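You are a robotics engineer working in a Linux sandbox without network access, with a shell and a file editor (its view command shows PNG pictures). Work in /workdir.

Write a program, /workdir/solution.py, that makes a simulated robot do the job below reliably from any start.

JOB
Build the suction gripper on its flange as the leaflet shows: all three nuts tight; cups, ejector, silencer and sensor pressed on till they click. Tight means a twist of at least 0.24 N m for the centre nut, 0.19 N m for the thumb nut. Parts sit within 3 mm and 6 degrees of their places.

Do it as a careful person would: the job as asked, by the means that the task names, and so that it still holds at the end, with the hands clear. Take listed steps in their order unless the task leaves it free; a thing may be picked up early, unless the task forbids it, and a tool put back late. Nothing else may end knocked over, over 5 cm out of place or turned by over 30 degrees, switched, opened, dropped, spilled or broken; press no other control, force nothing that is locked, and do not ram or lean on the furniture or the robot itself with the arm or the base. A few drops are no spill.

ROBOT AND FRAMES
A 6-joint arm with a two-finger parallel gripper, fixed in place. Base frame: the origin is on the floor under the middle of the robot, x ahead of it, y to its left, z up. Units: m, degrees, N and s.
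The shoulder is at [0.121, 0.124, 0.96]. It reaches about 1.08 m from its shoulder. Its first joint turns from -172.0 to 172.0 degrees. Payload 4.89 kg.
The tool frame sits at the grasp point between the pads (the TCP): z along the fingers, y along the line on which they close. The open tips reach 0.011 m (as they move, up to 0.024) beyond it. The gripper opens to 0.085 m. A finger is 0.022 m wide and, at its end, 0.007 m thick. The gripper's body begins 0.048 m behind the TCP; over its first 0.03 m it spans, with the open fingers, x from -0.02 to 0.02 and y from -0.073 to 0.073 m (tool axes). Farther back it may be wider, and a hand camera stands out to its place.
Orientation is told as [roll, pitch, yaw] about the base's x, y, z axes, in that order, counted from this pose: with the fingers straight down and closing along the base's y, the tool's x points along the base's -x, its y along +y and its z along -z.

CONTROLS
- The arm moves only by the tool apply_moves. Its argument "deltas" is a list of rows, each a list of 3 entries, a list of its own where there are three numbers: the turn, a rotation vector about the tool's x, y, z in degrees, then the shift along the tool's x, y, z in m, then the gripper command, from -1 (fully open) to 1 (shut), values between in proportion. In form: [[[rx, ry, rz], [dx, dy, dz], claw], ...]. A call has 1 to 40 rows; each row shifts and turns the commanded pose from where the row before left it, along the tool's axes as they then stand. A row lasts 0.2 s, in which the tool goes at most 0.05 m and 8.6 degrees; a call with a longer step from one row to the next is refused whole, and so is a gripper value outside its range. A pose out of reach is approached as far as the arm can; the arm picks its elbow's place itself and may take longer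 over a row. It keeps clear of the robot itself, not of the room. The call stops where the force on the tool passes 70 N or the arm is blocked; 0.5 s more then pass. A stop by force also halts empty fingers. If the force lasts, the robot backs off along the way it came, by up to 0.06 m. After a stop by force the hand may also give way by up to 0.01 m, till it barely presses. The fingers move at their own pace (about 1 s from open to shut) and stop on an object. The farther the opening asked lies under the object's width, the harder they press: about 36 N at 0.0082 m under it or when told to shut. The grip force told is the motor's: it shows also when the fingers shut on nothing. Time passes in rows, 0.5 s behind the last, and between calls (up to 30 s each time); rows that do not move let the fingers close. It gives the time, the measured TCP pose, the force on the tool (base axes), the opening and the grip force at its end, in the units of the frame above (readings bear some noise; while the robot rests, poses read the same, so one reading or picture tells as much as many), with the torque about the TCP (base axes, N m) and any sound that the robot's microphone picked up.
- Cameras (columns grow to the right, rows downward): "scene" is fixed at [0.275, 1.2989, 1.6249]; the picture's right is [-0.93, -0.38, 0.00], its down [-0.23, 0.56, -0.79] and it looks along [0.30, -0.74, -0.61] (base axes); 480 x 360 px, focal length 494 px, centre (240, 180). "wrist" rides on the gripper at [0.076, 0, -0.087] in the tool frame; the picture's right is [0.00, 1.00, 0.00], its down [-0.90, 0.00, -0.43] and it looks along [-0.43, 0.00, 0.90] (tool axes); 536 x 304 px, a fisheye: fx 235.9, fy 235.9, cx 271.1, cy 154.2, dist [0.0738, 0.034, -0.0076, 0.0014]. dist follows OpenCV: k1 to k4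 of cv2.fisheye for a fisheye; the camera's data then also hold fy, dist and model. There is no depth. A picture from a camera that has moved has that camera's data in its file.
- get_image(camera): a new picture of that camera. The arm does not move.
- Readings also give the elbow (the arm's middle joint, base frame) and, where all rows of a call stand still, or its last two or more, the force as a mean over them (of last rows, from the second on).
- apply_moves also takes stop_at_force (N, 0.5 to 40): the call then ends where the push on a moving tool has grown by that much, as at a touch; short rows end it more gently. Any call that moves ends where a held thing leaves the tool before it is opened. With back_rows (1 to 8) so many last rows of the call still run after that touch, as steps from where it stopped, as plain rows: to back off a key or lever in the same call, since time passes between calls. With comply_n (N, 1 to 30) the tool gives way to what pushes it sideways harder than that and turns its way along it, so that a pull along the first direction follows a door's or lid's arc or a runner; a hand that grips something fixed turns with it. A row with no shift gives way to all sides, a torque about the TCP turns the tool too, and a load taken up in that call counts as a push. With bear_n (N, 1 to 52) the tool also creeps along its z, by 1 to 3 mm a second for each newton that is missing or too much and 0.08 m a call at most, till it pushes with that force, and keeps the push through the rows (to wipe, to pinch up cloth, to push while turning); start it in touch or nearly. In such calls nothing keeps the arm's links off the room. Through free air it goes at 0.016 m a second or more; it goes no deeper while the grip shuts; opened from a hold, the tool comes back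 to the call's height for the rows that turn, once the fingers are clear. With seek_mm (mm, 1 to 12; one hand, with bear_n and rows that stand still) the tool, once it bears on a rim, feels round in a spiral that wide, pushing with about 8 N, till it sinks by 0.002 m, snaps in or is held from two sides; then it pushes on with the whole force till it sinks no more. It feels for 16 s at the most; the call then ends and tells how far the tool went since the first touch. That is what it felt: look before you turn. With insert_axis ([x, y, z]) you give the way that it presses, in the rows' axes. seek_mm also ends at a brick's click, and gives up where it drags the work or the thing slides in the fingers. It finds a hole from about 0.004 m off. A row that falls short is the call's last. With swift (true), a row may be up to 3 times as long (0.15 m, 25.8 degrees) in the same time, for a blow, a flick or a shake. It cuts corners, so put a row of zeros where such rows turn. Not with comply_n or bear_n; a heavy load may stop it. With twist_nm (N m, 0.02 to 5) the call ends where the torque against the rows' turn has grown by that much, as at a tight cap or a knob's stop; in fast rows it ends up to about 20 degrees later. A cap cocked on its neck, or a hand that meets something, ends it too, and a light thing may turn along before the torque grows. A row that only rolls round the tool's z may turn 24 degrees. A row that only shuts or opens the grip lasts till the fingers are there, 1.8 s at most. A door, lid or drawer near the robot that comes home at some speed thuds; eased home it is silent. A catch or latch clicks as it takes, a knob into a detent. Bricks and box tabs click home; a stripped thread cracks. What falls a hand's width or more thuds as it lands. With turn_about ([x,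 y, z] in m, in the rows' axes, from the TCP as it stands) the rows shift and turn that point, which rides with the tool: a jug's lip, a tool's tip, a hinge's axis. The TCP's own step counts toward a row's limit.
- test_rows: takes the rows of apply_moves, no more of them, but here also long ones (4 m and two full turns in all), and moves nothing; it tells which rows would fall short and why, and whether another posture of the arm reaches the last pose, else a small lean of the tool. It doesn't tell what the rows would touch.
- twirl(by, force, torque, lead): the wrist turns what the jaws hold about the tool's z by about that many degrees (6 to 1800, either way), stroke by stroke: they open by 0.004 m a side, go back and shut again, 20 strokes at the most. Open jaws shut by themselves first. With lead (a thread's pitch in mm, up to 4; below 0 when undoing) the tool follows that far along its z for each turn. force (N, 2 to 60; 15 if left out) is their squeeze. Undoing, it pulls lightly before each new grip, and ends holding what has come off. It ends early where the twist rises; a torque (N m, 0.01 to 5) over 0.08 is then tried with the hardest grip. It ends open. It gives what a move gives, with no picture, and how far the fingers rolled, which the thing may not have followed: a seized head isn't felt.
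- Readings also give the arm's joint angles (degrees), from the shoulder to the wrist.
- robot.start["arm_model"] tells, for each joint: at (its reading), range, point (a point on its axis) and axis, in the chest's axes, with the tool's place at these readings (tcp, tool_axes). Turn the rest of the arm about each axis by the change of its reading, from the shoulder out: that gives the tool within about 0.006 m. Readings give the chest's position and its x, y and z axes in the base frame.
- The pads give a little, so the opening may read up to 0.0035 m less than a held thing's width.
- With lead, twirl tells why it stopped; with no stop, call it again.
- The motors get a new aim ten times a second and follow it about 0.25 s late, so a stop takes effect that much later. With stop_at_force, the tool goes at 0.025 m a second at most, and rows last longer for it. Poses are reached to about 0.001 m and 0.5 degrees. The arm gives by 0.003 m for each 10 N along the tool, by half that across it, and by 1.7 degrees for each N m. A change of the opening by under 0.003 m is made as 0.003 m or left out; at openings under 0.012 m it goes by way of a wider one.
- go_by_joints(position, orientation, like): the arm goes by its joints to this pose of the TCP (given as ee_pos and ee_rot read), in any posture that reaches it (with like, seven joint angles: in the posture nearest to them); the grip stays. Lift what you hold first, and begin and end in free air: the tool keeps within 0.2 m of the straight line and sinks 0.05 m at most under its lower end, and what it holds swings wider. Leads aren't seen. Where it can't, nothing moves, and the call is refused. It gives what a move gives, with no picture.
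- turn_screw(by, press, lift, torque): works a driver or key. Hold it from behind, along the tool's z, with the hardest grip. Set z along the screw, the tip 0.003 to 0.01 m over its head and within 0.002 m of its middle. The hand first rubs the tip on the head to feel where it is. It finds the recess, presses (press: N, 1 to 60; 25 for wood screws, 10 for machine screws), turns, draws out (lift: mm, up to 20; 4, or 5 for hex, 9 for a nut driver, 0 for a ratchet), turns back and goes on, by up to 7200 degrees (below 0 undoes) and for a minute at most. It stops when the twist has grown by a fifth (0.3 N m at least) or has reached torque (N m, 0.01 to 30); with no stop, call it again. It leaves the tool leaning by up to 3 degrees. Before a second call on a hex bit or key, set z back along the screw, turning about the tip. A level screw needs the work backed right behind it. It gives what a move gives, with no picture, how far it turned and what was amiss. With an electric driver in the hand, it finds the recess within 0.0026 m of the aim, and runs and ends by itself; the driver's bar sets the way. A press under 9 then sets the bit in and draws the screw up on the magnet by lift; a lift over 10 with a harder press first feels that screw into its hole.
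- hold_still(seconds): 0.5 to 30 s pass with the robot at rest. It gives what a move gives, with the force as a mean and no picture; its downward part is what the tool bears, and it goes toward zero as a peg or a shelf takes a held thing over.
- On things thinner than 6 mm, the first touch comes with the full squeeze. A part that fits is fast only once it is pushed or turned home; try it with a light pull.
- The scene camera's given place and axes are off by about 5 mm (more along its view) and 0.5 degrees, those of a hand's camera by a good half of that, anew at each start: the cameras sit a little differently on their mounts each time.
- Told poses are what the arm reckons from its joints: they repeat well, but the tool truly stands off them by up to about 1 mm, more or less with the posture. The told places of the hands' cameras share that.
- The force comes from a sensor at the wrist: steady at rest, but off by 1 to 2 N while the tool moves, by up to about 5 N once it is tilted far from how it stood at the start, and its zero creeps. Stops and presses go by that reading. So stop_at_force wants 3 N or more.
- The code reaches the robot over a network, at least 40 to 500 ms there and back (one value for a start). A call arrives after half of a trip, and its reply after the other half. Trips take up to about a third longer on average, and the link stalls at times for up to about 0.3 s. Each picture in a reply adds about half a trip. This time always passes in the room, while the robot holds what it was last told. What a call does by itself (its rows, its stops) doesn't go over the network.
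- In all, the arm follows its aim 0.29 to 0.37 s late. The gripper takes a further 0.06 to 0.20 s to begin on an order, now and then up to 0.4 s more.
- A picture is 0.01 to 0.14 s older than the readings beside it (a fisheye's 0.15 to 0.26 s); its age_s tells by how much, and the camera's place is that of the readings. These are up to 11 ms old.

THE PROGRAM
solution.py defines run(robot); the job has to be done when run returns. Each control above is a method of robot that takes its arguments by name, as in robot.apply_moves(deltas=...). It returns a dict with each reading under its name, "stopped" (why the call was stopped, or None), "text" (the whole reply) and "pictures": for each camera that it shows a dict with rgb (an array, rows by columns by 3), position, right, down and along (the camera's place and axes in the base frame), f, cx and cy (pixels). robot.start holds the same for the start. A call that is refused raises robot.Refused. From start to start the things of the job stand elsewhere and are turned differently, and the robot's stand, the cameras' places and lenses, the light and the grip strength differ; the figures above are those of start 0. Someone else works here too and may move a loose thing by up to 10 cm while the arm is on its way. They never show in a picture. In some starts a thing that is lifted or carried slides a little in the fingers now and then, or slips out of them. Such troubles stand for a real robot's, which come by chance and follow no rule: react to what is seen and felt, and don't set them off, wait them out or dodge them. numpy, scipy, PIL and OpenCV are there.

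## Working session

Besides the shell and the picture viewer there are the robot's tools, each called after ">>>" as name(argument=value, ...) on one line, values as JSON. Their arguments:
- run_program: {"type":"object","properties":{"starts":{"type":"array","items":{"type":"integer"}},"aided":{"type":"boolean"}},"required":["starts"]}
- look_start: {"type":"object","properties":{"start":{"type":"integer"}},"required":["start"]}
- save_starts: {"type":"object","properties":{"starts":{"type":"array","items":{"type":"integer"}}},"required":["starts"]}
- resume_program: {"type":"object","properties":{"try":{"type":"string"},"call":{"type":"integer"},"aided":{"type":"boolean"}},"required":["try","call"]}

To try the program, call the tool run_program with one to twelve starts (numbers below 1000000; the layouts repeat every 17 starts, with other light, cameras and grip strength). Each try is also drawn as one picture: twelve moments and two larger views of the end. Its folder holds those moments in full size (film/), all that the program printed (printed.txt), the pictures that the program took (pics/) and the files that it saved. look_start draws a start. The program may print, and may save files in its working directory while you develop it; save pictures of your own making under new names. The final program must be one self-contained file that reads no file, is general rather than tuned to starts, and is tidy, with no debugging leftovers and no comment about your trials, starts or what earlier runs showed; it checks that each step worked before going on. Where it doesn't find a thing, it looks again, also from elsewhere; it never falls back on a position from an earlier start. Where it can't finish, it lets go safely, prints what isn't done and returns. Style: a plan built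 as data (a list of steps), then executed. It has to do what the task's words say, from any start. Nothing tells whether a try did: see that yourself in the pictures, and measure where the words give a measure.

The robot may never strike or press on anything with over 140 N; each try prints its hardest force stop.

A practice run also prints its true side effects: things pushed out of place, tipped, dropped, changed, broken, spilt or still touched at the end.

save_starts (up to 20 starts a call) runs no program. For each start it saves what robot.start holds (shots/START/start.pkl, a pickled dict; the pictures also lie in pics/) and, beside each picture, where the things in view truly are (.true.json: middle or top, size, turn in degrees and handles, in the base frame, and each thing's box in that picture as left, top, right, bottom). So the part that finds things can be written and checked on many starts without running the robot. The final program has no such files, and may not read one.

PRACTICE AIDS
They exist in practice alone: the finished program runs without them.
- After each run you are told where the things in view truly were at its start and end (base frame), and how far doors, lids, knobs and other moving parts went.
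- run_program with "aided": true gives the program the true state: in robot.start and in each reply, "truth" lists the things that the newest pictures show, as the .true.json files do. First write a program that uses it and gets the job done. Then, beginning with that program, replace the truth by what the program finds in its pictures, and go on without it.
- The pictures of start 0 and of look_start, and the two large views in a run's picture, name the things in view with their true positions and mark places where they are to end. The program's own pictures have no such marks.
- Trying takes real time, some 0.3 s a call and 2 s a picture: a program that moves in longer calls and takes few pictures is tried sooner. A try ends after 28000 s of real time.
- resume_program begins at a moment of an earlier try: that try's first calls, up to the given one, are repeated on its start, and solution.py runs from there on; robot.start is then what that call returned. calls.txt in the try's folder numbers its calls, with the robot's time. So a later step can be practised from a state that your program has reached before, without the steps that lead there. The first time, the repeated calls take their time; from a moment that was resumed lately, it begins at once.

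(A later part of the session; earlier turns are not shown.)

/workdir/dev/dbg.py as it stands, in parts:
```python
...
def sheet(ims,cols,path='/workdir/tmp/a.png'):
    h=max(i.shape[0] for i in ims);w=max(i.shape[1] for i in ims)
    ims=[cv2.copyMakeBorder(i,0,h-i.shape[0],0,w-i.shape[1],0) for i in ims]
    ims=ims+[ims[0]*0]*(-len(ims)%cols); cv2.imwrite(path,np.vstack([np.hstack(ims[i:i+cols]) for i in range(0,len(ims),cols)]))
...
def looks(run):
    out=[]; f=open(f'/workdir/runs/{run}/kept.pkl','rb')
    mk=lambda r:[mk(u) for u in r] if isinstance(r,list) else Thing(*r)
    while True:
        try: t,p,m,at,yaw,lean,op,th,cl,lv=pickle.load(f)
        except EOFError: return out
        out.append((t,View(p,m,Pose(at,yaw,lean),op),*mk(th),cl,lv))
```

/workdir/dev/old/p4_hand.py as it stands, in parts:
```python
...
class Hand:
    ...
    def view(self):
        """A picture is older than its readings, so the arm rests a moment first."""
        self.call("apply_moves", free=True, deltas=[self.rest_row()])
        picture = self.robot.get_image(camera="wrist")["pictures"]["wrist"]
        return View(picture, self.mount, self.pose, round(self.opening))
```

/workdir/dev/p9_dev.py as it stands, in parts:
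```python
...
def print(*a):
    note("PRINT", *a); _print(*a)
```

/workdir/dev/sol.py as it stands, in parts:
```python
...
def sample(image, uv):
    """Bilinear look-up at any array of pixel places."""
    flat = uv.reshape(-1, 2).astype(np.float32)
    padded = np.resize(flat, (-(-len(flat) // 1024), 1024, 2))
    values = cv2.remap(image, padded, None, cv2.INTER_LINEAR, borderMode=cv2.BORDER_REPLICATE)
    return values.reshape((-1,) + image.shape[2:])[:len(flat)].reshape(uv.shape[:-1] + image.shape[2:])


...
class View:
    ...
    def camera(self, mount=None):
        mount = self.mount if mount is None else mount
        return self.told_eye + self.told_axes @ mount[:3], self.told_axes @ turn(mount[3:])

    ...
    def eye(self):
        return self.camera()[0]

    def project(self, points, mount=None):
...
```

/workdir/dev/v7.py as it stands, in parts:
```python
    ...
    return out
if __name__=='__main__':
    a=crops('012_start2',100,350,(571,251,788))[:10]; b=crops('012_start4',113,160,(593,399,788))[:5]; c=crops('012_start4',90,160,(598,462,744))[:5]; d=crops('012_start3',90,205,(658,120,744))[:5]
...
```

>>> run_program(starts=[100,101,102,103,104,105,106,107,108,109,110,111])

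```text
start 100: the program ran to its end; ended at 112 s after 71 calls; force stops 0; side effects: none; picture: runs/013_start100/film.png
truly, at the start (base frame, m): dowel pin middle [0.559, 0.036, 0.754], turned -115.0 degrees; dowel pin middle [0.548, -0.095, 0.754], turned 37.0 degrees; gripper beam middle [0.73, 0.278, 0.757], turned 93.0 degrees; cross arm middle [0.637, 0.578, 0.762], turned 156.0 degrees; spacer sleeve middle [0.524, 0.529, 0.752], turned -114.0 degrees; spacer sleeve middle [0.555, 0.482, 0.752], turned -21.0 degrees; cross arm middle [0.848, 0.609, 0.762], turned 122.0 degrees; spacer sleeve middle [0.603, 0.67, 0.752], turned 125.0 degrees; spacer sleeve middle [0.632, 0.37, 0.752], turned -127.0 degrees; centre nut middle [0.486, 0.409, 0.751], turned 120.0 degrees; thumb nut middle [0.685, 0.472, 0.748], turned 71.0 degrees; suction cup middle [0.477, 0.227, 0.753], turned -50.0 degrees; suction cup middle [0.902, -0.008, 0.753], turned -94.0 degrees; thumb nut middle [0.557, 0.372, 0.748], turned -66.0 degrees; suction cup middle [0.468, 0.077, 0.753], turned 88.0 degrees; suction cup middle [0.54, 0.106, 0.753], turned -33.0 degrees
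truly, at the end (base frame, m): dowel pin middle [0.635, 0.307, 0.784], turned -14.0 degrees; dowel pin middle [0.635, 0.263, 0.784], turned 153.0 degrees; gripper beam middle [0.73, 0.278, 0.757], turned 93.0 degrees; cross arm middle [0.637, 0.578, 0.762], turned 156.0 degrees; spacer sleeve middle [0.524, 0.529, 0.752], turned -114.0 degrees; spacer sleeve middle [0.555, 0.482, 0.752], turned -21.0 degrees; cross arm middle [0.848, 0.609, 0.762], turned 122.0 degrees; spacer sleeve middle [0.603, 0.67, 0.752], turned 125.0 degrees; spacer sleeve middle [0.632, 0.37, 0.752], turned -127.0 degrees; centre nut middle [0.486, 0.409, 0.751], turned 120.0 degrees; thumb nut middle [0.685, 0.472, 0.748], turned 71.0 degrees; suction cup middle [0.477, 0.227, 0.753], turned -50.0 degrees; thumb nut middle [0.557, 0.372, 0.748], turned -66.0 degrees; suction cup middle [0.468, 0.077, 0.753], turned 88.0 degrees; suction cup middle [0.54, 0.106, 0.753], turned -33.0 degrees; vacuum ejector middle [0.654, 0.132, 0.757], turned 47.0 degrees

start 101: the program ran to its end; ended at 114 s after 72 calls; force stops 0; side effects: none; picture: runs/013_start101/film.png
truly, at the start (base frame, m): gripper beam middle [0.749, 0.369, 0.757], turned -95.0 degrees; cross arm middle [0.591, 0.532, 0.762], turned 28.0 degrees; spacer sleeve middle [0.6, 0.631, 0.752], turned -25.0 degrees; spacer sleeve middle [0.436, 0.363, 0.752], turned 162.0 degrees; cross arm middle [0.85, 0.554, 0.762], turned -69.0 degrees; spacer sleeve middle [0.524, 0.622, 0.752], turned 129.0 degrees; spacer sleeve middle [0.531, 0.366, 0.752], turned 158.0 degrees; centre nut middle [0.49, 0.512, 0.751], turned 28.0 degrees; thumb nut middle [0.63, 0.195, 0.748], turned 152.0 degrees;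 suction cup middle [0.428, -0.082, 0.753], turned 171.0 degrees; suction cup middle [0.466, 0.105, 0.753], turned 83.0 degrees; thumb nut middle [0.484, 0.578, 0.748], turned 117.0 degrees; suction cup middle [0.813, -0.03, 0.753], turned -59.0 degrees; suction cup middle [0.522, 0.056, 0.753], turned 159.0 degrees; vacuum ejector middle [0.456, 0.278, 0.757], turned 79.0 degrees; silencer middle [0.564, 0.109, 0.752], turned 180.0 degrees
truly, at the end (base frame, m): dowel pin middle [0.585, 0.307, 0.784], turned -106.0 degrees; dowel pin middle [0.585, 0.263, 0.784], turned 176.0 degrees; gripper beam middle [0.749, 0.369, 0.757], turned -95.0 degrees; cross arm middle [0.591, 0.532, 0.762], turned 28.0 degrees; spacer sleeve middle [0.6, 0.631, 0.752], turned -25.0 degrees; spacer sleeve middle [0.436, 0.363, 0.752], turned 162.0 degrees; cross arm middle [0.85, 0.554, 0.762], turned -69.0 degrees; spacer sleeve middle [0.524, 0.622, 0.752], turned 129.0 degrees; spacer sleeve middle [0.531, 0.366, 0.752], turned 158.0 degrees; centre nut middle [0.49, 0.512, 0.751], turned 28.0 degrees; thumb nut middle [0.63, 0.195, 0.748], turned 152.0 degrees; suction cup middle [0.428, -0.082, 0.753], turned 171.0 degrees; suction cup middle [0.466, 0.105, 0.753], turned 83.0 degrees; thumb nut middle [0.484, 0.578, 0.748], turned 117.0 degrees; suction cup middle [0.813, -0.03, 0.753], turned -59.0 degrees; suction cup middle [0.522, 0.056, 0.753], turned 159.0 degrees

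start 102: the program ran to its end; ended at 115 s after 71 calls; force stops 0; side effects: none; picture: runs/013_start102/film.png
truly, at the start (base frame, m): dowel pin middle [0.7, 0.181, 0.754], turned 147.0 degrees; dowel pin middle [0.865, -0.019, 0.754], turned 108.0 degrees; gripper beam middle [0.83, 0.388, 0.757], turned -71.0 degrees; cross arm middle [0.794, 0.658, 0.762], turned -95.0 degrees; spacer sleeve middle [0.636, 0.681, 0.752], turned -73.0 degrees; spacer sleeve middle [0.705, 0.558, 0.752], turned 95.0 degrees; cross arm middle [0.609, 0.462, 0.762], turned 13.0 degrees; spacer sleeve middle [0.52, 0.364, 0.752], turned -28.0 degrees; spacer sleeve middle [0.945, 0.51, 0.752], turned -142.0 degrees; centre nut middle [0.531, 0.548, 0.751], turned -157.0 degrees; thumb nut middle [0.686, 0.459, 0.748], turned -33.0 degrees; suction cup middle [0.674, -0.073, 0.753], turned 176.0 degrees; suction cup middle [0.638, 0.0, 0.753], turned 65.0 degrees; thumb nut middle [0.805, 0.553, 0.748], turned -9.0 degrees; suction cup middle [0.592, 0.357, 0.753], turned -13.0 degrees; suction cup middle [0.558, 0.303, 0.753], turned -173.0 degrees
truly, at the end (base frame, m): dowel pin middle [0.685, 0.307, 0.784], turned -128.0 degrees; dowel pin middle [0.685, 0.263, 0.784], turned -151.0 degrees; gripper beam middle [0.83, 0.388, 0.757], turned -71.0 degrees; cross arm middle [0.794, 0.658, 0.762], turned -95.0 degrees; spacer sleeve middle [0.636, 0.681, 0.752], turned -73.0 degrees; spacer sleeve middle [0.705, 0.558, 0.752], turned 95.0 degrees; cross arm middle [0.609, 0.462, 0.762], turned 13.0 degrees; spacer sleeve middle [0.52, 0.364, 0.752], turned -28.0 degrees; spacer sleeve middle [0.945, 0.51, 0.752], turned -142.0 degrees;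 centre nut middle [0.531, 0.548, 0.751], turned -157.0 degrees; thumb nut middle [0.686, 0.459, 0.748], turned -33.0 degrees; suction cup middle [0.674, -0.073, 0.753], turned 176.0 degrees; suction cup middle [0.638, 0.0, 0.753], turned 65.0 degrees; thumb nut middle [0.805, 0.553, 0.748], turned -9.0 degrees; suction cup middle [0.592, 0.357, 0.753], turned -13.0 degrees; suction cup middle [0.558, 0.303, 0.753], turned -173.0 degrees

start 103: the program ran to its end; ended at 118 s after 72 calls; force stops 0; side effects: none; picture: runs/013_start103/film.png
truly, at the start (base frame, m): dowel pin middle [0.872, 0.26, 0.754], turned -179.0 degrees; gripper beam middle [0.74, 0.377, 0.757], turned 92.0 degrees; cross arm middle [0.595, 0.464, 0.762], turned -96.0 degrees; spacer sleeve middle [0.679, 0.37, 0.752], turned -117.0 degrees; spacer sleeve middle [0.561, 0.387, 0.752], turned -66.0 degrees; cross arm middle [0.741, 0.567, 0.762], turned -109.0 degrees; spacer sleeve middle [0.502, 0.398, 0.752], turned -89.0 degrees; spacer sleeve middle [0.451, 0.557, 0.752], turned -30.0 degrees; centre nut middle [0.577, 0.663, 0.751], turned -35.0 degrees; thumb nut middle [0.485, 0.633, 0.748], turned -121.0 degrees; suction cup middle [0.508, 0.333, 0.753], turned 120.0 degrees; suction cup middle [0.508, -0.028, 0.753], turned -74.0 degrees; thumb nut middle [0.483, 0.491, 0.748], turned 102.0 degrees; suction cup middle [0.506, 0.085, 0.753], turned 3.0 degrees; suction cup middle [0.611, 0.169, 0.753], turned 16.0 degrees; vacuum ejector middle [0.589, -0.064, 0.757], turned -104.0 degrees
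truly, at the end (base frame, m): dowel pin middle [0.635, 0.307, 0.784], turned -97.0 degrees; dowel pin middle [0.635, 0.263, 0.784], turned 114.0 degrees; gripper beam middle [0.74, 0.377, 0.757], turned 92.0 degrees; cross arm middle [0.595, 0.464, 0.762], turned -96.0 degrees; spacer sleeve middle [0.679, 0.37, 0.752], turned -117.0 degrees; spacer sleeve middle [0.561, 0.387, 0.752], turned -66.0 degrees; cross arm middle [0.741, 0.567, 0.762], turned -109.0 degrees; spacer sleeve middle [0.502, 0.398, 0.752], turned -89.0 degrees; spacer sleeve middle [0.451, 0.557, 0.752], turned -30.0 degrees; centre nut middle [0.577, 0.663, 0.751], turned -35.0 degrees; thumb nut middle [0.485, 0.633, 0.748], turned -121.0 degrees; suction cup middle [0.508, 0.333, 0.753], turned 120.0 degrees; suction cup middle [0.508, -0.028, 0.753], turned -74.0 degrees; thumb nut middle [0.483, 0.491, 0.748], turned 102.0 degrees; suction cup middle [0.506, 0.085, 0.753], turned 3.0 degrees; suction cup middle [0.611, 0.169, 0.753], turned 16.0 degrees

start 104: the program ran to its end; ended at 128 s after 73 calls; force stops 0; side effects: none; picture: runs/013_start104/film.png
truly, at the start (base frame, m): dowel pin middle [0.512, 0.073, 0.754], turned -97.0 degrees; dowel pin middle [0.476, 0.157, 0.754], turned 74.0 degrees; gripper beam middle [0.729, 0.209, 0.757], turned -100.0 degrees; cross arm middle [0.713, 0.433, 0.762], turned 64.0 degrees; spacer sleeve middle [0.71, 0.647, 0.752], turned -81.0 degrees; spacer sleeve middle [0.514, 0.45, 0.752], turned 162.0 degrees; cross arm middle [0.804, 0.524, 0.762], turned 85.0 degrees; spacer sleeve middle [0.676, 0.583, 0.752], turned -70.0 degrees; spacer sleeve middle [0.447, 0.323, 0.752], turned 11.0 degrees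; centre nut middle [0.447, 0.47, 0.751], turned 167.0 degrees; thumb nut middle [0.594, 0.332, 0.748], turned 71.0 degrees; suction cup middle [0.789, -0.006, 0.753], turned -112.0 degrees; suction cup middle [0.798, 0.048, 0.753], turned -75.0 degrees; thumb nut middle [0.588, 0.392, 0.748], turned 110.0 degrees; suction cup middle [0.469, -0.156, 0.753], turned 83.0 degrees; suction cup middle [0.444, -0.02, 0.753], turned -117.0 degrees
truly, at the end (base frame, m): dowel pin middle [0.585, 0.213, 0.784], turned 1.0 degrees; dowel pin middle [0.585, 0.257, 0.784], turned 164.0 degrees; gripper beam middle [0.729, 0.209, 0.757], turned -100.0 degrees; spacer sleeve middle [0.514, 0.45, 0.752], turned 162.0 degrees; cross arm middle [0.804, 0.524, 0.762], turned 85.0 degrees; spacer sleeve middle [0.447, 0.323, 0.752], turned 11.0 degrees; centre nut middle [0.447, 0.47, 0.751], turned 167.0 degrees; thumb nut middle [0.594, 0.332, 0.748], turned 71.0 degrees; suction cup middle [0.789, -0.006, 0.753], turned -112.0 degrees; suction cup middle [0.798, 0.048, 0.753], turned -75.0 degrees; thumb nut middle [0.588, 0.392, 0.748], turned 110.0 degrees; suction cup middle [0.469, -0.156, 0.753], turned 83.0 degrees; suction cup middle [0.444, -0.02, 0.753], turned -117.0 degrees; vacuum ejector middle [0.434, 0.182, 0.757], turned -40.0 degrees; silencer middle [0.796, -0.155, 0.752], turned 151.0 degrees; part sensor middle [0.518, -0.009, 0.765], turned 46.0 degrees

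start 105: the program ran to its end; ended at 120 s after 72 calls; force stops 0; side effects: none; picture: runs/013_start105/film.png
truly, at the start (base frame, m): dowel pin middle [0.535, 0.126, 0.754], turned -169.0 degrees; dowel pin middle [0.646, 0.178, 0.754], turned 72.0 degrees; gripper beam middle [0.451, 0.26, 0.757], turned 96.0 degrees; cross arm middle [0.77, 0.326, 0.762], turned -81.0 degrees; spacer sleeve middle [0.622, 0.385, 0.752], turned 119.0 degrees; spacer sleeve middle [0.573, 0.49, 0.752], turned -177.0 degrees; cross arm middle [0.686, 0.631, 0.762], turned 103.0 degrees; spacer sleeve middle [0.717, 0.556, 0.752], turned -116.0 degrees; spacer sleeve middle [0.524, 0.421, 0.752], turned -22.0 degrees; centre nut middle [0.581, 0.442, 0.751], turned 120.0 degrees; thumb nut middle [0.441, 0.454, 0.748], turned 81.0 degrees; suction cup middle [0.766, 0.246, 0.753], turned 19.0 degrees; suction cup middle [0.853, 0.006, 0.753], turned -113.0 degrees; thumb nut middle [0.431, 0.724, 0.748], turned 160.0 degrees; suction cup middle [0.637, -0.087, 0.753], turned -150.0 degrees; suction cup middle [0.622, 0.117, 0.753], turned -168.0 degrees
truly, at the end (base frame, m): dowel pin middle [0.585, 0.263, 0.784], turned -79.0 degrees; dowel pin middle [0.585, 0.307, 0.784], turned 158.0 degrees; gripper beam middle [0.451, 0.26, 0.757], turned 96.0 degrees; cross arm middle [0.77, 0.326, 0.762], turned -81.0 degrees; spacer sleeve middle [0.622, 0.385, 0.752], turned 119.0 degrees; spacer sleeve middle [0.573, 0.49, 0.752], turned -177.0 degrees; cross arm middle [0.686, 0.631, 0.762], turned 103.0 degrees; spacer sleeve middle [0.717, 0.556, 0.752], turned -116.0 degrees; spacer sleeve middle [0.524, 0.421, 0.752], turned -22.0 degrees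; centre nut middle [0.581, 0.442, 0.751], turned 120.0 degrees; thumb nut middle [0.441, 0.454, 0.748], turned 81.0 degrees; suction cup middle [0.766, 0.246, 0.753], turned 19.0 degrees; thumb nut middle [0.431, 0.724, 0.748], turned 160.0 degrees; suction cup middle [0.637, -0.087, 0.753], turned -150.0 degrees; suction cup middle [0.622, 0.117, 0.753], turned -168.0 degrees; vacuum ejector middle [0.575, 0.172, 0.757], turned -151.0 degrees

start 106: the program ran to its end; ended at 120 s after 73 calls; force stops 0; side effects: none; picture: runs/013_start106/film.png
truly, at the start (base frame, m): dowel pin middle [0.575, 0.506, 0.754], turned -118.0 degrees; gripper beam middle [0.759, 0.414, 0.757], turned -72.0 degrees; cross arm middle [0.758, 0.77, 0.762], turned -132.0 degrees; spacer sleeve middle [0.445, 0.479, 0.752], turned -1.0 degrees; spacer sleeve middle [0.47, 0.366, 0.752], turned -146.0 degrees; cross arm middle [0.715, 0.619, 0.762], turned 134.0 degrees; spacer sleeve middle [0.519, 0.593, 0.752], turned -89.0 degrees; spacer sleeve middle [0.563, 0.643, 0.752], turned 44.0 degrees; centre nut middle [0.553, 0.703, 0.751], turned -148.0 degrees; thumb nut middle [0.466, 0.689, 0.748], turned -105.0 degrees; suction cup middle [0.562, 0.089, 0.753], turned -159.0 degrees; suction cup middle [0.646, 0.186, 0.753], turned -82.0 degrees; thumb nut middle [0.627, 0.473, 0.748], turned -131.0 degrees; suction cup middle [0.662, 0.286, 0.753], turned -117.0 degrees; suction cup middle [0.479, 0.006, 0.753], turned -88.0 degrees; vacuum ejector middle [0.488, 0.294, 0.757], turned -37.0 degrees
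truly, at the end (base frame, m): dowel pin middle [0.585, 0.408, 0.784], turned -60.0 degrees; dowel pin middle [0.585, 0.364, 0.784], turned 57.0 degrees; gripper beam middle [0.759, 0.414, 0.757], turned -72.0 degrees; cross arm middle [0.758, 0.77, 0.762], turned -132.0 degrees; spacer sleeve middle [0.445, 0.479, 0.752], turned -1.0 degrees; spacer sleeve middle [0.47, 0.366, 0.752], turned -146.0 degrees; cross arm middle [0.715, 0.619, 0.762], turned 134.0 degrees; spacer sleeve middle [0.519, 0.593, 0.752], turned -89.0 degrees; spacer sleeve middle [0.563, 0.643, 0.752], turned 44.0 degrees; centre nut middle [0.553, 0.703, 0.751], turned -148.0 degrees; thumb nut middle [0.466, 0.689, 0.748], turned -105.0 degrees; suction cup middle [0.562, 0.089, 0.753], turned -159.0 degrees; suction cup middle [0.646, 0.186, 0.753], turned -82.0 degrees; thumb nut middle [0.627, 0.473, 0.748], turned -131.0 degrees; suction cup middle [0.662, 0.286, 0.753], turned -117.0 degrees; suction cup middle [0.479, 0.006, 0.753], turned -88.0 degrees

start 107: the program ran to its end; ended at 113 s after 72 calls; force stops 0; side effects: none; picture: runs/013_start107/film.png
truly, at the start (base frame, m): dowel pin middle [0.196, -0.675, 0.754], turned -53.0 degrees; dowel pin middle [0.304, -0.485, 0.754], turned -7.0 degrees; gripper beam middle [0.57, -0.63, 0.757], turned -134.0 degrees; cross arm middle [0.603, -0.184, 0.762], turned -25.0 degrees; spacer sleeve middle [0.416, -0.431, 0.752], turned -65.0 degrees; spacer sleeve middle [0.697, -0.151, 0.752], turned -116.0 degrees; cross arm middle [0.675, -0.453, 0.762], turned 49.0 degrees; spacer sleeve middle [0.571, -0.371, 0.752], turned 171.0 degrees; spacer sleeve middle [0.864, -0.304, 0.752], turned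 -17.0 degrees; centre nut middle [0.64, -0.263, 0.751], turned 142.0 degrees; thumb nut middle [0.403, -0.378, 0.748], turned 76.0 degrees; suction cup middle [0.38, -0.6, 0.753], turned -52.0 degrees; suction cup middle [0.44, -0.789, 0.753], turned -177.0 degrees; thumb nut middle [0.739, -0.432, 0.748], turned -10.0 degrees; suction cup middle [0.26, -0.783, 0.753], turned -129.0 degrees; suction cup middle [0.258, -0.573, 0.753], turned -42.0 degrees
truly, at the end (base frame, m): dowel pin middle [0.458, -0.51, 0.784], turned -98.0 degrees; dowel pin middle [0.49, -0.479, 0.784], turned -65.0 degrees; gripper beam middle [0.57, -0.63, 0.757], turned -134.0 degrees; cross arm middle [0.603, -0.184, 0.762], turned -25.0 degrees; spacer sleeve middle [0.416, -0.431, 0.752], turned -65.0 degrees; spacer sleeve middle [0.697, -0.151, 0.752], turned -116.0 degrees; cross arm middle [0.675, -0.453, 0.762], turned 49.0 degrees; spacer sleeve middle [0.571, -0.371, 0.752], turned 171.0 degrees; spacer sleeve middle [0.864, -0.304, 0.752], turned -17.0 degrees; centre nut middle [0.64, -0.263, 0.751], turned 142.0 degrees; thumb nut middle [0.403, -0.378, 0.748], turned 76.0 degrees; suction cup middle [0.38, -0.6, 0.753], turned -52.0 degrees; thumb nut middle [0.739, -0.432, 0.748], turned -10.0 degrees; suction cup middle [0.258, -0.573, 0.753], turned -42.0 degrees; vacuum ejector middle [0.326, -0.528, 0.757], turned -91.0 degrees; silencer middle [0.349, -0.698, 0.752], turned 135.0 degrees

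start 108: the program ran to its end; ended at 127 s after 73 calls; force stops 0; side effects: none; picture: runs/013_start108/film.png
truly, at the start (base frame, m): dowel pin middle [0.586, 0.147, 0.754], turned -163.0 degrees; dowel pin middle [0.649, -0.023, 0.754], turned 83.0 degrees; gripper beam middle [0.785, 0.326, 0.757], turned -86.0 degrees; cross arm middle [0.665, 0.519, 0.762], turned -12.0 degrees; spacer sleeve middle [0.632, 0.426, 0.752], turned -61.0 degrees; spacer sleeve middle [0.507, 0.346, 0.752], turned 82.0 degrees; cross arm middle [0.757, 0.6, 0.762], turned -15.0 degrees; spacer sleeve middle [0.515, 0.401, 0.752], turned -8.0 degrees; spacer sleeve middle [0.798, 0.723, 0.752], turned 147.0 degrees; centre nut middle [0.588, 0.712, 0.751], turned -129.0 degrees; thumb nut middle [0.577, 0.523, 0.748], turned -23.0 degrees; suction cup middle [0.516, 0.193, 0.753], turned -132.0 degrees; suction cup middle [0.586, 0.093, 0.753], turned -126.0 degrees; thumb nut middle [0.58, 0.446, 0.748], turned 94.0 degrees; suction cup middle [0.574, 0.025, 0.753], turned 139.0 degrees; suction cup middle [0.648, 0.028, 0.753], turned 30.0 degrees
truly, at the end (base frame, m): dowel pin middle [0.635, 0.357, 0.784], turned -74.0 degrees; dowel pin middle [0.635, 0.313, 0.784], turned -172.0 degrees; gripper beam middle [0.785, 0.326, 0.757], turned -86.0 degrees; cross arm middle [0.665, 0.519, 0.762], turned -12.0 degrees; spacer sleeve middle [0.632, 0.426, 0.752], turned -61.0 degrees; spacer sleeve middle [0.507, 0.346, 0.752], turned 82.0 degrees; cross arm middle [0.757, 0.6, 0.762], turned -15.0 degrees; spacer sleeve middle [0.515, 0.401, 0.752], turned -8.0 degrees; spacer sleeve middle [0.798, 0.723, 0.752], turned 147.0 degrees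; centre nut middle [0.588, 0.712, 0.751], turned -129.0 degrees; thumb nut middle [0.577, 0.523, 0.748], turned -23.0 degrees; suction cup middle [0.516, 0.193, 0.753], turned -132.0 degrees; suction cup middle [0.586, 0.093, 0.753], turned -126.0 degrees; thumb nut middle [0.58, 0.446, 0.748], turned 94.0 degrees; suction cup middle [0.574, 0.025, 0.753], turned 139.0 degrees; suction cup middle [0.648, 0.028, 0.753], turned 30.0 degrees

start 109: the program ran to its end; ended at 135 s after 73 calls; force stops 0; side effects: none; picture: runs/013_start109/film.png
truly, at the start (base frame, m): dowel pin middle [0.567, -0.505, 0.754], turned -150.0 degrees; gripper beam middle [0.827, -0.174, 0.757], turned -90.0 degrees; cross arm middle [0.679, 0.141, 0.762], turned -3.0 degrees; spacer sleeve middle [0.767, -0.197, 0.752], turned 162.0 degrees; spacer sleeve middle [0.638, -0.029, 0.752], turned -157.0 degrees; cross arm middle [0.513, 0.04, 0.762], turned -172.0 degrees; spacer sleeve middle [0.783, -0.068, 0.752], turned 74.0 degrees; spacer sleeve middle [0.872, 0.155, 0.752], turned 127.0 degrees; centre nut middle [0.578, 0.164, 0.751], turned 97.0 degrees; thumb nut middle [0.576, 0.021, 0.748], turned 147.0 degrees; suction cup middle [0.503, -0.221, 0.753], turned -28.0 degrees; suction cup middle [0.517, -0.308, 0.753], turned -173.0 degrees; thumb nut middle [0.464, -0.149, 0.748], turned 175.0 degrees; suction cup middle [0.749, -0.262, 0.753], turned -37.0 degrees; suction cup middle [0.577, -0.441, 0.753], turned -159.0 degrees; vacuum ejector middle [0.508, -0.373, 0.757], turned 137.0 degrees
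truly, at the end (base frame, m): dowel pin middle [0.635, -0.187, 0.784], turned 176.0 degrees; dowel pin middle [0.634, -0.144, 0.784], turned -70.0 degrees; gripper beam middle [0.827, -0.174, 0.757], turned -90.0 degrees; spacer sleeve middle [0.767, -0.197, 0.752], turned 162.0 degrees; spacer sleeve middle [0.638, -0.029, 0.752], turned -157.0 degrees; cross arm middle [0.513, 0.04, 0.762], turned -172.0 degrees; spacer sleeve middle [0.783, -0.068, 0.752], turned 74.0 degrees; spacer sleeve middle [0.872, 0.155, 0.752], turned 127.0 degrees; thumb nut middle [0.576, 0.021, 0.748], turned 147.0 degrees; suction cup middle [0.503, -0.221, 0.753], turned -28.0 degrees; suction cup middle [0.517, -0.308, 0.753], turned -173.0 degrees; thumb nut middle [0.464, -0.149, 0.748], turned 175.0 degrees; suction cup middle [0.749, -0.262, 0.753], turned -37.0 degrees; suction cup middle [0.577, -0.441, 0.753], turned -159.0 degrees; vacuum ejector middle [0.508, -0.373, 0.757], turned 137.0 degrees; silencer middle [0.742, -0.308, 0.752], turned 168.0 degrees

start 110: the program ran to its end; ended at 137 s after 74 calls; force stops 0; side effects: none; picture: runs/013_start110/film.png
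truly, at the start (base frame, m): dowel pin middle [0.429, 0.108, 0.754], turned 164.0 degrees; gripper beam middle [0.729, 0.222, 0.757], turned -90.0 degrees; cross arm middle [0.622, 0.511, 0.762], turned 91.0 degrees; spacer sleeve middle [0.488, 0.31, 0.752], turned 10.0 degrees; spacer sleeve middle [0.56, 0.321, 0.752], turned -54.0 degrees; cross arm middle [0.639, 0.39, 0.762], turned 76.0 degrees; spacer sleeve middle [0.649, 0.462, 0.752], turned -95.0 degrees; spacer sleeve middle [0.82, 0.502, 0.752], turned -113.0 degrees; thumb nut middle [0.514, 0.471, 0.748], turned 154.0 degrees; suction cup middle [0.582, 0.074, 0.753], turned -90.0 degrees; suction cup middle [0.518, 0.125, 0.753], turned 115.0 degrees; thumb nut middle [0.539, 0.569, 0.748], turned -162.0 degrees; suction cup middle [0.485, 0.253, 0.753], turned 148.0 degrees; vacuum ejector middle [0.441, -0.03, 0.757], turned 9.0 degrees; silencer middle [0.499, -0.01, 0.752], turned 82.0 degrees; part sensor middle [0.792, 0.221, 0.765], turned 162.0 degrees
truly, at the end (base frame, m): dowel pin middle [0.585, 0.213, 0.784], turned -102.0 degrees; dowel pin middle [0.585, 0.257, 0.784], turned 50.0 degrees; gripper beam middle [0.729, 0.222, 0.757], turned -90.0 degrees; cross arm middle [0.622, 0.511, 0.762], turned 91.0 degrees; spacer sleeve middle [0.488, 0.31, 0.752], turned 10.0 degrees; spacer sleeve middle [0.56, 0.321, 0.752], turned -54.0 degrees; cross arm middle [0.639, 0.39, 0.762], turned 76.0 degrees; spacer sleeve middle [0.649, 0.462, 0.752], turned -95.0 degrees; spacer sleeve middle [0.82, 0.502, 0.752], turned -113.0 degrees; centre nut middle [0.66, 0.092, 0.751], turned 34.0 degrees; thumb nut middle [0.514, 0.471, 0.748], turned 154.0 degrees; suction cup middle [0.582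, 0.074, 0.753], turned -90.0 degrees; suction cup middle [0.518, 0.125, 0.753], turned 115.0 degrees; thumb nut middle [0.539, 0.569, 0.748], turned -162.0 degrees; suction cup middle [0.784, 0.0, 0.753], turned 94.0 degrees; suction cup middle [0.485, 0.253, 0.753], turned 148.0 degrees

start 111: the program ran to its end; ended at 131 s after 73 calls; force stops 0; side effects: none; picture: runs/013_start111/film.png
truly, at the start (base frame, m): dowel pin middle [0.782, -0.026, 0.754], turned -170.0 degrees; dowel pin middle [0.544, -0.051, 0.754], turned -101.0 degrees; gripper beam middle [0.717, 0.479, 0.757], turned -92.0 degrees; cross arm middle [0.519, 0.664, 0.762], turned -13.0 degrees; spacer sleeve middle [0.451, 0.465, 0.752], turned -7.0 degrees; spacer sleeve middle [0.575, 0.532, 0.752], turned 20.0 degrees; cross arm middle [0.691, 0.705, 0.762], turned 55.0 degrees; spacer sleeve middle [0.486, 0.372, 0.752], turned 10.0 degrees; spacer sleeve middle [0.422, 0.582, 0.752], turned -155.0 degrees; centre nut middle [0.636, 0.504, 0.751], turned -31.0 degrees; thumb nut middle [0.433, 0.384, 0.748], turned 153.0 degrees; suction cup middle [0.651, 0.437, 0.753], turned -46.0 degrees; suction cup middle [0.429, 0.144, 0.753], turned 120.0 degrees; thumb nut middle [0.494, 0.486, 0.748], turned -96.0 degrees; suction cup middle [0.491, -0.045, 0.753], turned 142.0 degrees; suction cup middle [0.877, 0.14, 0.753], turned -9.0 degrees
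truly, at the end (base frame, m): dowel pin middle [0.585, 0.313, 0.784], turned -67.0 degrees; dowel pin middle [0.585, 0.357, 0.784], turned 13.0 degrees; gripper beam middle [0.717, 0.479, 0.757], turned -92.0 degrees; cross arm middle [0.519, 0.664, 0.762], turned -13.0 degrees; spacer sleeve middle [0.451, 0.465, 0.752], turned -7.0 degrees; spacer sleeve middle [0.575, 0.532, 0.752], turned 20.0 degrees; cross arm middle [0.691, 0.705, 0.762], turned 55.0 degrees; spacer sleeve middle [0.486, 0.372, 0.752], turned 10.0 degrees; spacer sleeve middle [0.422, 0.582, 0.752], turned -155.0 degrees; centre nut middle [0.636, 0.504, 0.751], turned -31.0 degrees; thumb nut middle [0.433, 0.384, 0.748], turned 153.0 degrees; suction cup middle [0.651, 0.437, 0.753], turned -46.0 degrees; suction cup middle [0.429, 0.144, 0.753], turned 120.0 degrees; thumb nut middle [0.494, 0.486, 0.748], turned -96.0 degrees; suction cup middle [0.491, -0.045, 0.753], turned 142.0 degrees; suction cup middle [0.877, 0.14, 0.753], turned -9.0 degrees
```

>>> run_program(starts=[2,4])

```text
start 2: the program ran to its end; ended at 129 s after 72 calls; force stops 0; side effects: none; picture: runs/014_start2/film.png
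truly, at the start (base frame, m): dowel pin middle [0.512, 0.073, 0.754], turned -97.0 degrees; dowel pin middle [0.476, 0.157, 0.754], turned 74.0 degrees; gripper beam middle [0.729, 0.209, 0.757], turned -100.0 degrees; cross arm middle [0.713, 0.433, 0.762], turned 64.0 degrees; spacer sleeve middle [0.71, 0.647, 0.752], turned -81.0 degrees; spacer sleeve middle [0.514, 0.45, 0.752], turned 162.0 degrees; cross arm middle [0.804, 0.524, 0.762], turned 85.0 degrees; spacer sleeve middle [0.676, 0.583, 0.752], turned -70.0 degrees; spacer sleeve middle [0.447, 0.323, 0.752], turned 11.0 degrees; centre nut middle [0.447, 0.47, 0.751], turned 167.0 degrees; thumb nut middle [0.594, 0.332, 0.748], turned 71.0 degrees; suction cup middle [0.789, -0.006, 0.753], turned -112.0 degrees; suction cup middle [0.798, 0.048, 0.753], turned -75.0 degrees; thumb nut middle [0.588, 0.392, 0.748], turned 110.0 degrees; suction cup middle [0.469, -0.156, 0.753], turned 83.0 degrees; suction cup middle [0.444, -0.02, 0.753], turned -117.0 degrees
truly, at the end (base frame, m): dowel pin middle [0.585, 0.213, 0.784], turned 1.0 degrees; dowel pin middle [0.585, 0.257, 0.784], turned 163.0 degrees; gripper beam middle [0.729, 0.209, 0.757], turned -100.0 degrees; cross arm middle [0.713, 0.433, 0.762], turned 64.0 degrees; spacer sleeve middle [0.514, 0.45, 0.752], turned 162.0 degrees; cross arm middle [0.804, 0.524, 0.762], turned 85.0 degrees; spacer sleeve middle [0.447, 0.323, 0.752], turned 11.0 degrees; centre nut middle [0.447, 0.47, 0.751], turned 167.0 degrees; thumb nut middle [0.594, 0.332, 0.748], turned 71.0 degrees; suction cup middle [0.789, -0.006, 0.753], turned -112.0 degrees; suction cup middle [0.798, 0.048, 0.753], turned -75.0 degrees; thumb nut middle [0.588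, 0.392, 0.748], turned 110.0 degrees; suction cup middle [0.469, -0.156, 0.753], turned 83.0 degrees; suction cup middle [0.444, -0.02, 0.753], turned -117.0 degrees; vacuum ejector middle [0.434, 0.182, 0.757], turned -40.0 degrees; silencer middle [0.796, -0.155, 0.752], turned 151.0 degrees

start 4: the program ran to its end; ended at 109 s after 72 calls; force stops 0; side effects: none; picture: runs/014_start4/film.png
truly, at the start (base frame, m): dowel pin middle [0.575, 0.506, 0.754], turned -118.0 degrees; gripper beam middle [0.759, 0.414, 0.757], turned -72.0 degrees; cross arm middle [0.758, 0.77, 0.762], turned -132.0 degrees; spacer sleeve middle [0.445, 0.479, 0.752], turned -1.0 degrees; spacer sleeve middle [0.47, 0.366, 0.752], turned -146.0 degrees; cross arm middle [0.715, 0.619, 0.762], turned 134.0 degrees; spacer sleeve middle [0.519, 0.593, 0.752], turned -89.0 degrees; spacer sleeve middle [0.563, 0.643, 0.752], turned 44.0 degrees; centre nut middle [0.553, 0.703, 0.751], turned -148.0 degrees; thumb nut middle [0.466, 0.689, 0.748], turned -105.0 degrees; suction cup middle [0.562, 0.089, 0.753], turned -159.0 degrees; suction cup middle [0.646, 0.186, 0.753], turned -82.0 degrees; thumb nut middle [0.627, 0.473, 0.748], turned -131.0 degrees; suction cup middle [0.662, 0.286, 0.753], turned -117.0 degrees; suction cup middle [0.479, 0.006, 0.753], turned -88.0 degrees; vacuum ejector middle [0.488, 0.294, 0.757], turned -37.0 degrees
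truly, at the end (base frame, m): dowel pin middle [0.585, 0.407, 0.784], turned -61.0 degrees; dowel pin middle [0.585, 0.363, 0.784], turned 58.0 degrees; gripper beam middle [0.759, 0.414, 0.757], turned -72.0 degrees; cross arm middle [0.758, 0.77, 0.762], turned -132.0 degrees; spacer sleeve middle [0.445, 0.479, 0.752], turned -1.0 degrees; spacer sleeve middle [0.47, 0.366, 0.752], turned -146.0 degrees; cross arm middle [0.715, 0.619, 0.762], turned 134.0 degrees; spacer sleeve middle [0.519, 0.593, 0.752], turned -89.0 degrees; spacer sleeve middle [0.563, 0.643, 0.752], turned 44.0 degrees; centre nut middle [0.553, 0.703, 0.751], turned -148.0 degrees; thumb nut middle [0.466, 0.689, 0.748], turned -105.0 degrees; suction cup middle [0.562, 0.089, 0.753], turned -159.0 degrees; suction cup middle [0.646, 0.186, 0.753], turned -82.0 degrees; thumb nut middle [0.627, 0.473, 0.748], turned -131.0 degrees; suction cup middle [0.662, 0.286, 0.753], turned -117.0 degrees; suction cup middle [0.479, 0.006, 0.753], turned -88.0 degrees
```

```bash
cd /workdir; cat runs/014_start2/log.txt | cut -c1-150; sed -n 48,62p runs/012_start2/calls.txt | tr '\n' ';'; echo; sed -n 48,62p runs/014_start2/calls.txt | tr '\n' ';'; echo; cat runs/014_start4/log.txt | cut -c1-150
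```

```text
30   survey
69 flange <flange [584.,233.8,739.7] t0> [-0.9,0.9,-3.,-0.4,0.1,0.] {}
69 STEP left pin
80   confirm pin <pin [474.4,155.3,739.3] t0> [-0.3,0.2,0.] 0.18
88   grip pin <G L0 c0> w 8.20 off [0.2,-0.1,-0.2]
88       call 3 [474.6,155.4,781.4] -> [474.6,155.4,841.4] w 8.20
89       call 16 [474.3,155.3,841.3] -> [584.,255.9,848.8] w 8.20
93       call 1 [584.2,256.5,848.5] -> [584.,255.9,835.8] w 8.20
94       call 11 [584.,256.5,836.3] -> [584.,256.2,809.5] w 8.20
97       call 3 [584.5,256.4,824.4] -> [584.5,256.4,824.4] w 8.20
100     seek [0.3,-0.7,-13.4] w 8.20 F [0.4,0.,1.5]  stopped in row 3: it sank and 
100   lowered [0.9,-0.3,-0.8] w 8.20
103 STEP right pin
109   confirm pin <pin [511.3,71.4,739.3] t0> [-0.3,0.1,0.] 0.27
117   grip pin <G L0 c0> w 8.20 off [0.1,-0.2,0.2]
117       call 3 [511.4,71.6,781.8] -> [511.4,71.6,841.8] w 8.20
118       call 14 [511.,71.5,842.1] -> [583.9,211.8,849.2] w 8.20
122       call 1 [584.,211.7,849.] -> [583.9,211.8,836.2] w 8.20
123       call 11 [583.9,211.5,836.8] -> [583.9,211.7,809.9] w 8.20
126   lowered [1.,-0.3,-0.9] w 8.20
48 83.7 s apply_moves;49 84.8 s apply_moves;50 85.1 s get_image;51 87.4 s apply_moves;52 91.0 s apply_moves;53 92.4 s apply_moves;54 93.9 s apply_moves;55 98.2 s apply_moves;56 99.9 s apply_moves;57 101.4 s apply_moves;58 102.5 s apply_moves;59 104.3 s apply_moves;60 106.3 s apply_moves;61 108.3 s apply_moves;62 109.6 s apply_moves;
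48 79.2 s apply_moves;49 80.3 s apply_moves;50 80.6 s get_image;51 82.8 s apply_moves;52 86.1 s apply_moves;53 87.5 s apply_moves;54 89.0 s apply_moves;55 93.3 s apply_moves;56 94.4 s apply_moves;57 96.7 s apply_moves;58 100.5 s apply_moves;59 102.0 s apply_moves;60 103.2 s apply_moves;61 107.9 s apply_moves;62 109.0 s apply_moves;
26   survey
57 flange <flange [585.8,386.1,739.6] t0> [-1.9,0.1,-6.,0.2,0.2,-0.3] {}
57 STEP left pin
67   confirm pin <pin [575.6,507.3,739.2] t0> [-0.2,0.2,0.] 0.29
74   grip pin <G L0 c0> w 8.00 off [0.3,-0.4,-0.3]
74       call 3 [575.7,507.8,781.2] -> [575.7,507.8,841.2] w 8.00
75       call 8 [575.9,507.7,841.2] -> [585.8,408.5,848.6] w 8.00
77       call 1 [586.,408.5,848.4] -> [585.8,408.5,835.6] w 8.00
78       call 11 [585.8,408.4,835.7] -> [585.8,408.4,809.6] w 8.00
80       call 3 [585.4,408.8,824.4] -> [585.4,408.8,824.4] w 8.00
84     seek [0.2,-0.6,-13.3] w 8.00 F [-0.2,0.5,1.]  stopped in row 3: it sank and 
84   lowered [-0.5,-0.4,-0.5] w 8.00
86 STEP right pin
91   confirm pin <pin [771.8,35.2,739.2] t0> [0.1,0.4,0.] 0.48
98   grip pin <G L0 c0> w 8.00 off [-0.4,0.2,-0.5]
98       call 3 [771.4,35.,781.] -> [771.4,35.,841.] w 8.00
99       call 14 [771.7,35.,841.6] -> [585.8,363.8,848.4] w 8.00
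103       call 1 [585.6,363.5,847.7] -> [585.8,363.8,835.4] w 8.00
104       call 11 [585.7,364.2,835.4] -> [585.7,364.,809.4] w 8.00
107   lowered [-0.4,-0.1,-0.4] w 8.00
```

```bash
cd /workdir/dev; cat > t14.py <<'EOF'
from dbg import *
def rays(view):
    lens=view.picture; rows,cols=np.indices(view.open.shape)
    q=np.dstack([(cols-lens['cx'])/lens['f'],(rows-lens['cy'])/lens['fy']]); off=np.linalg.norm(q,axis=2)+1e-9
    a=np.linspace(0,1.5,200); ang=np.interp(off,a*np.polyval([*lens['dist'][::-1],1],a**2),a)
    return np.dstack([q*(np.sin(ang)/off)[...,None],np.cos(ang)])@view.camera()[1].T
def changed(new,old,level):
    r=rays(new); d=np.minimum((new.eye[2]-level)/np.maximum(-r[...,2],1e-3),1000)
    was=sample(old.colour,old.project(new.eye+d[...,None]*r))
    diff=new.colour-was
    return was,diff
if __name__=='__main__':
    L=looks('012_start2'); ims=[]
    for t,v,*_,lv in L:
        if t>100:
            t0,o,*_=min((l for l in L if l[0]<75),key=lambda l:np.linalg.norm(l[1].eye-v.eye))
            if np.linalg.norm(o.eye-v.eye)<5:
                print(t,t0,(o.eye-v.eye).round(1),round(o.tool.yaw-v.tool.yaw,2),round(o.tool.lean-v.tool.lean,2))
                was,diff=changed(v,o,lv+20)
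                if np.linalg.norm(v.eye-(571,251,788))<400:
                    ims+=[np.array(v.picture['rgb'])[...,::-1],np.clip(128+diff[...,2:]*400+0*diff,0,255).astype(np.uint8)]
    sheet(ims[:8],2)
EOF
python t14.py
```

```text
177.4 37.3 [-1.4  0.9 -0. ] -0.19 0.1
180.9 40.7 [0.2 0.4 0.7] -0.19 -0.0
184.3 44.2 [ 1.2 -1.2 -0.1] 0.2 0.2
187.8 47.6 [2.2 0.  0.6] 0.28 0.1
191.3 51.0 [1.8 0.5 0.9] -0.3 -0.1
195.0 54.7 [-0.1  1.2  0.6] 0.19 -0.2
198.4 58.3 [-0.8 -0.5 -0.4] 0.61 0.1
202.0 61.9 [ 0.9  1.  -0.3] -0.43 -0.2
207.1 67.0 [-0.5  0.6 -0.3] 0.1 0.2
210.8 72.0 [-1.2 -0.1  0.6] 0.1 0.0
```

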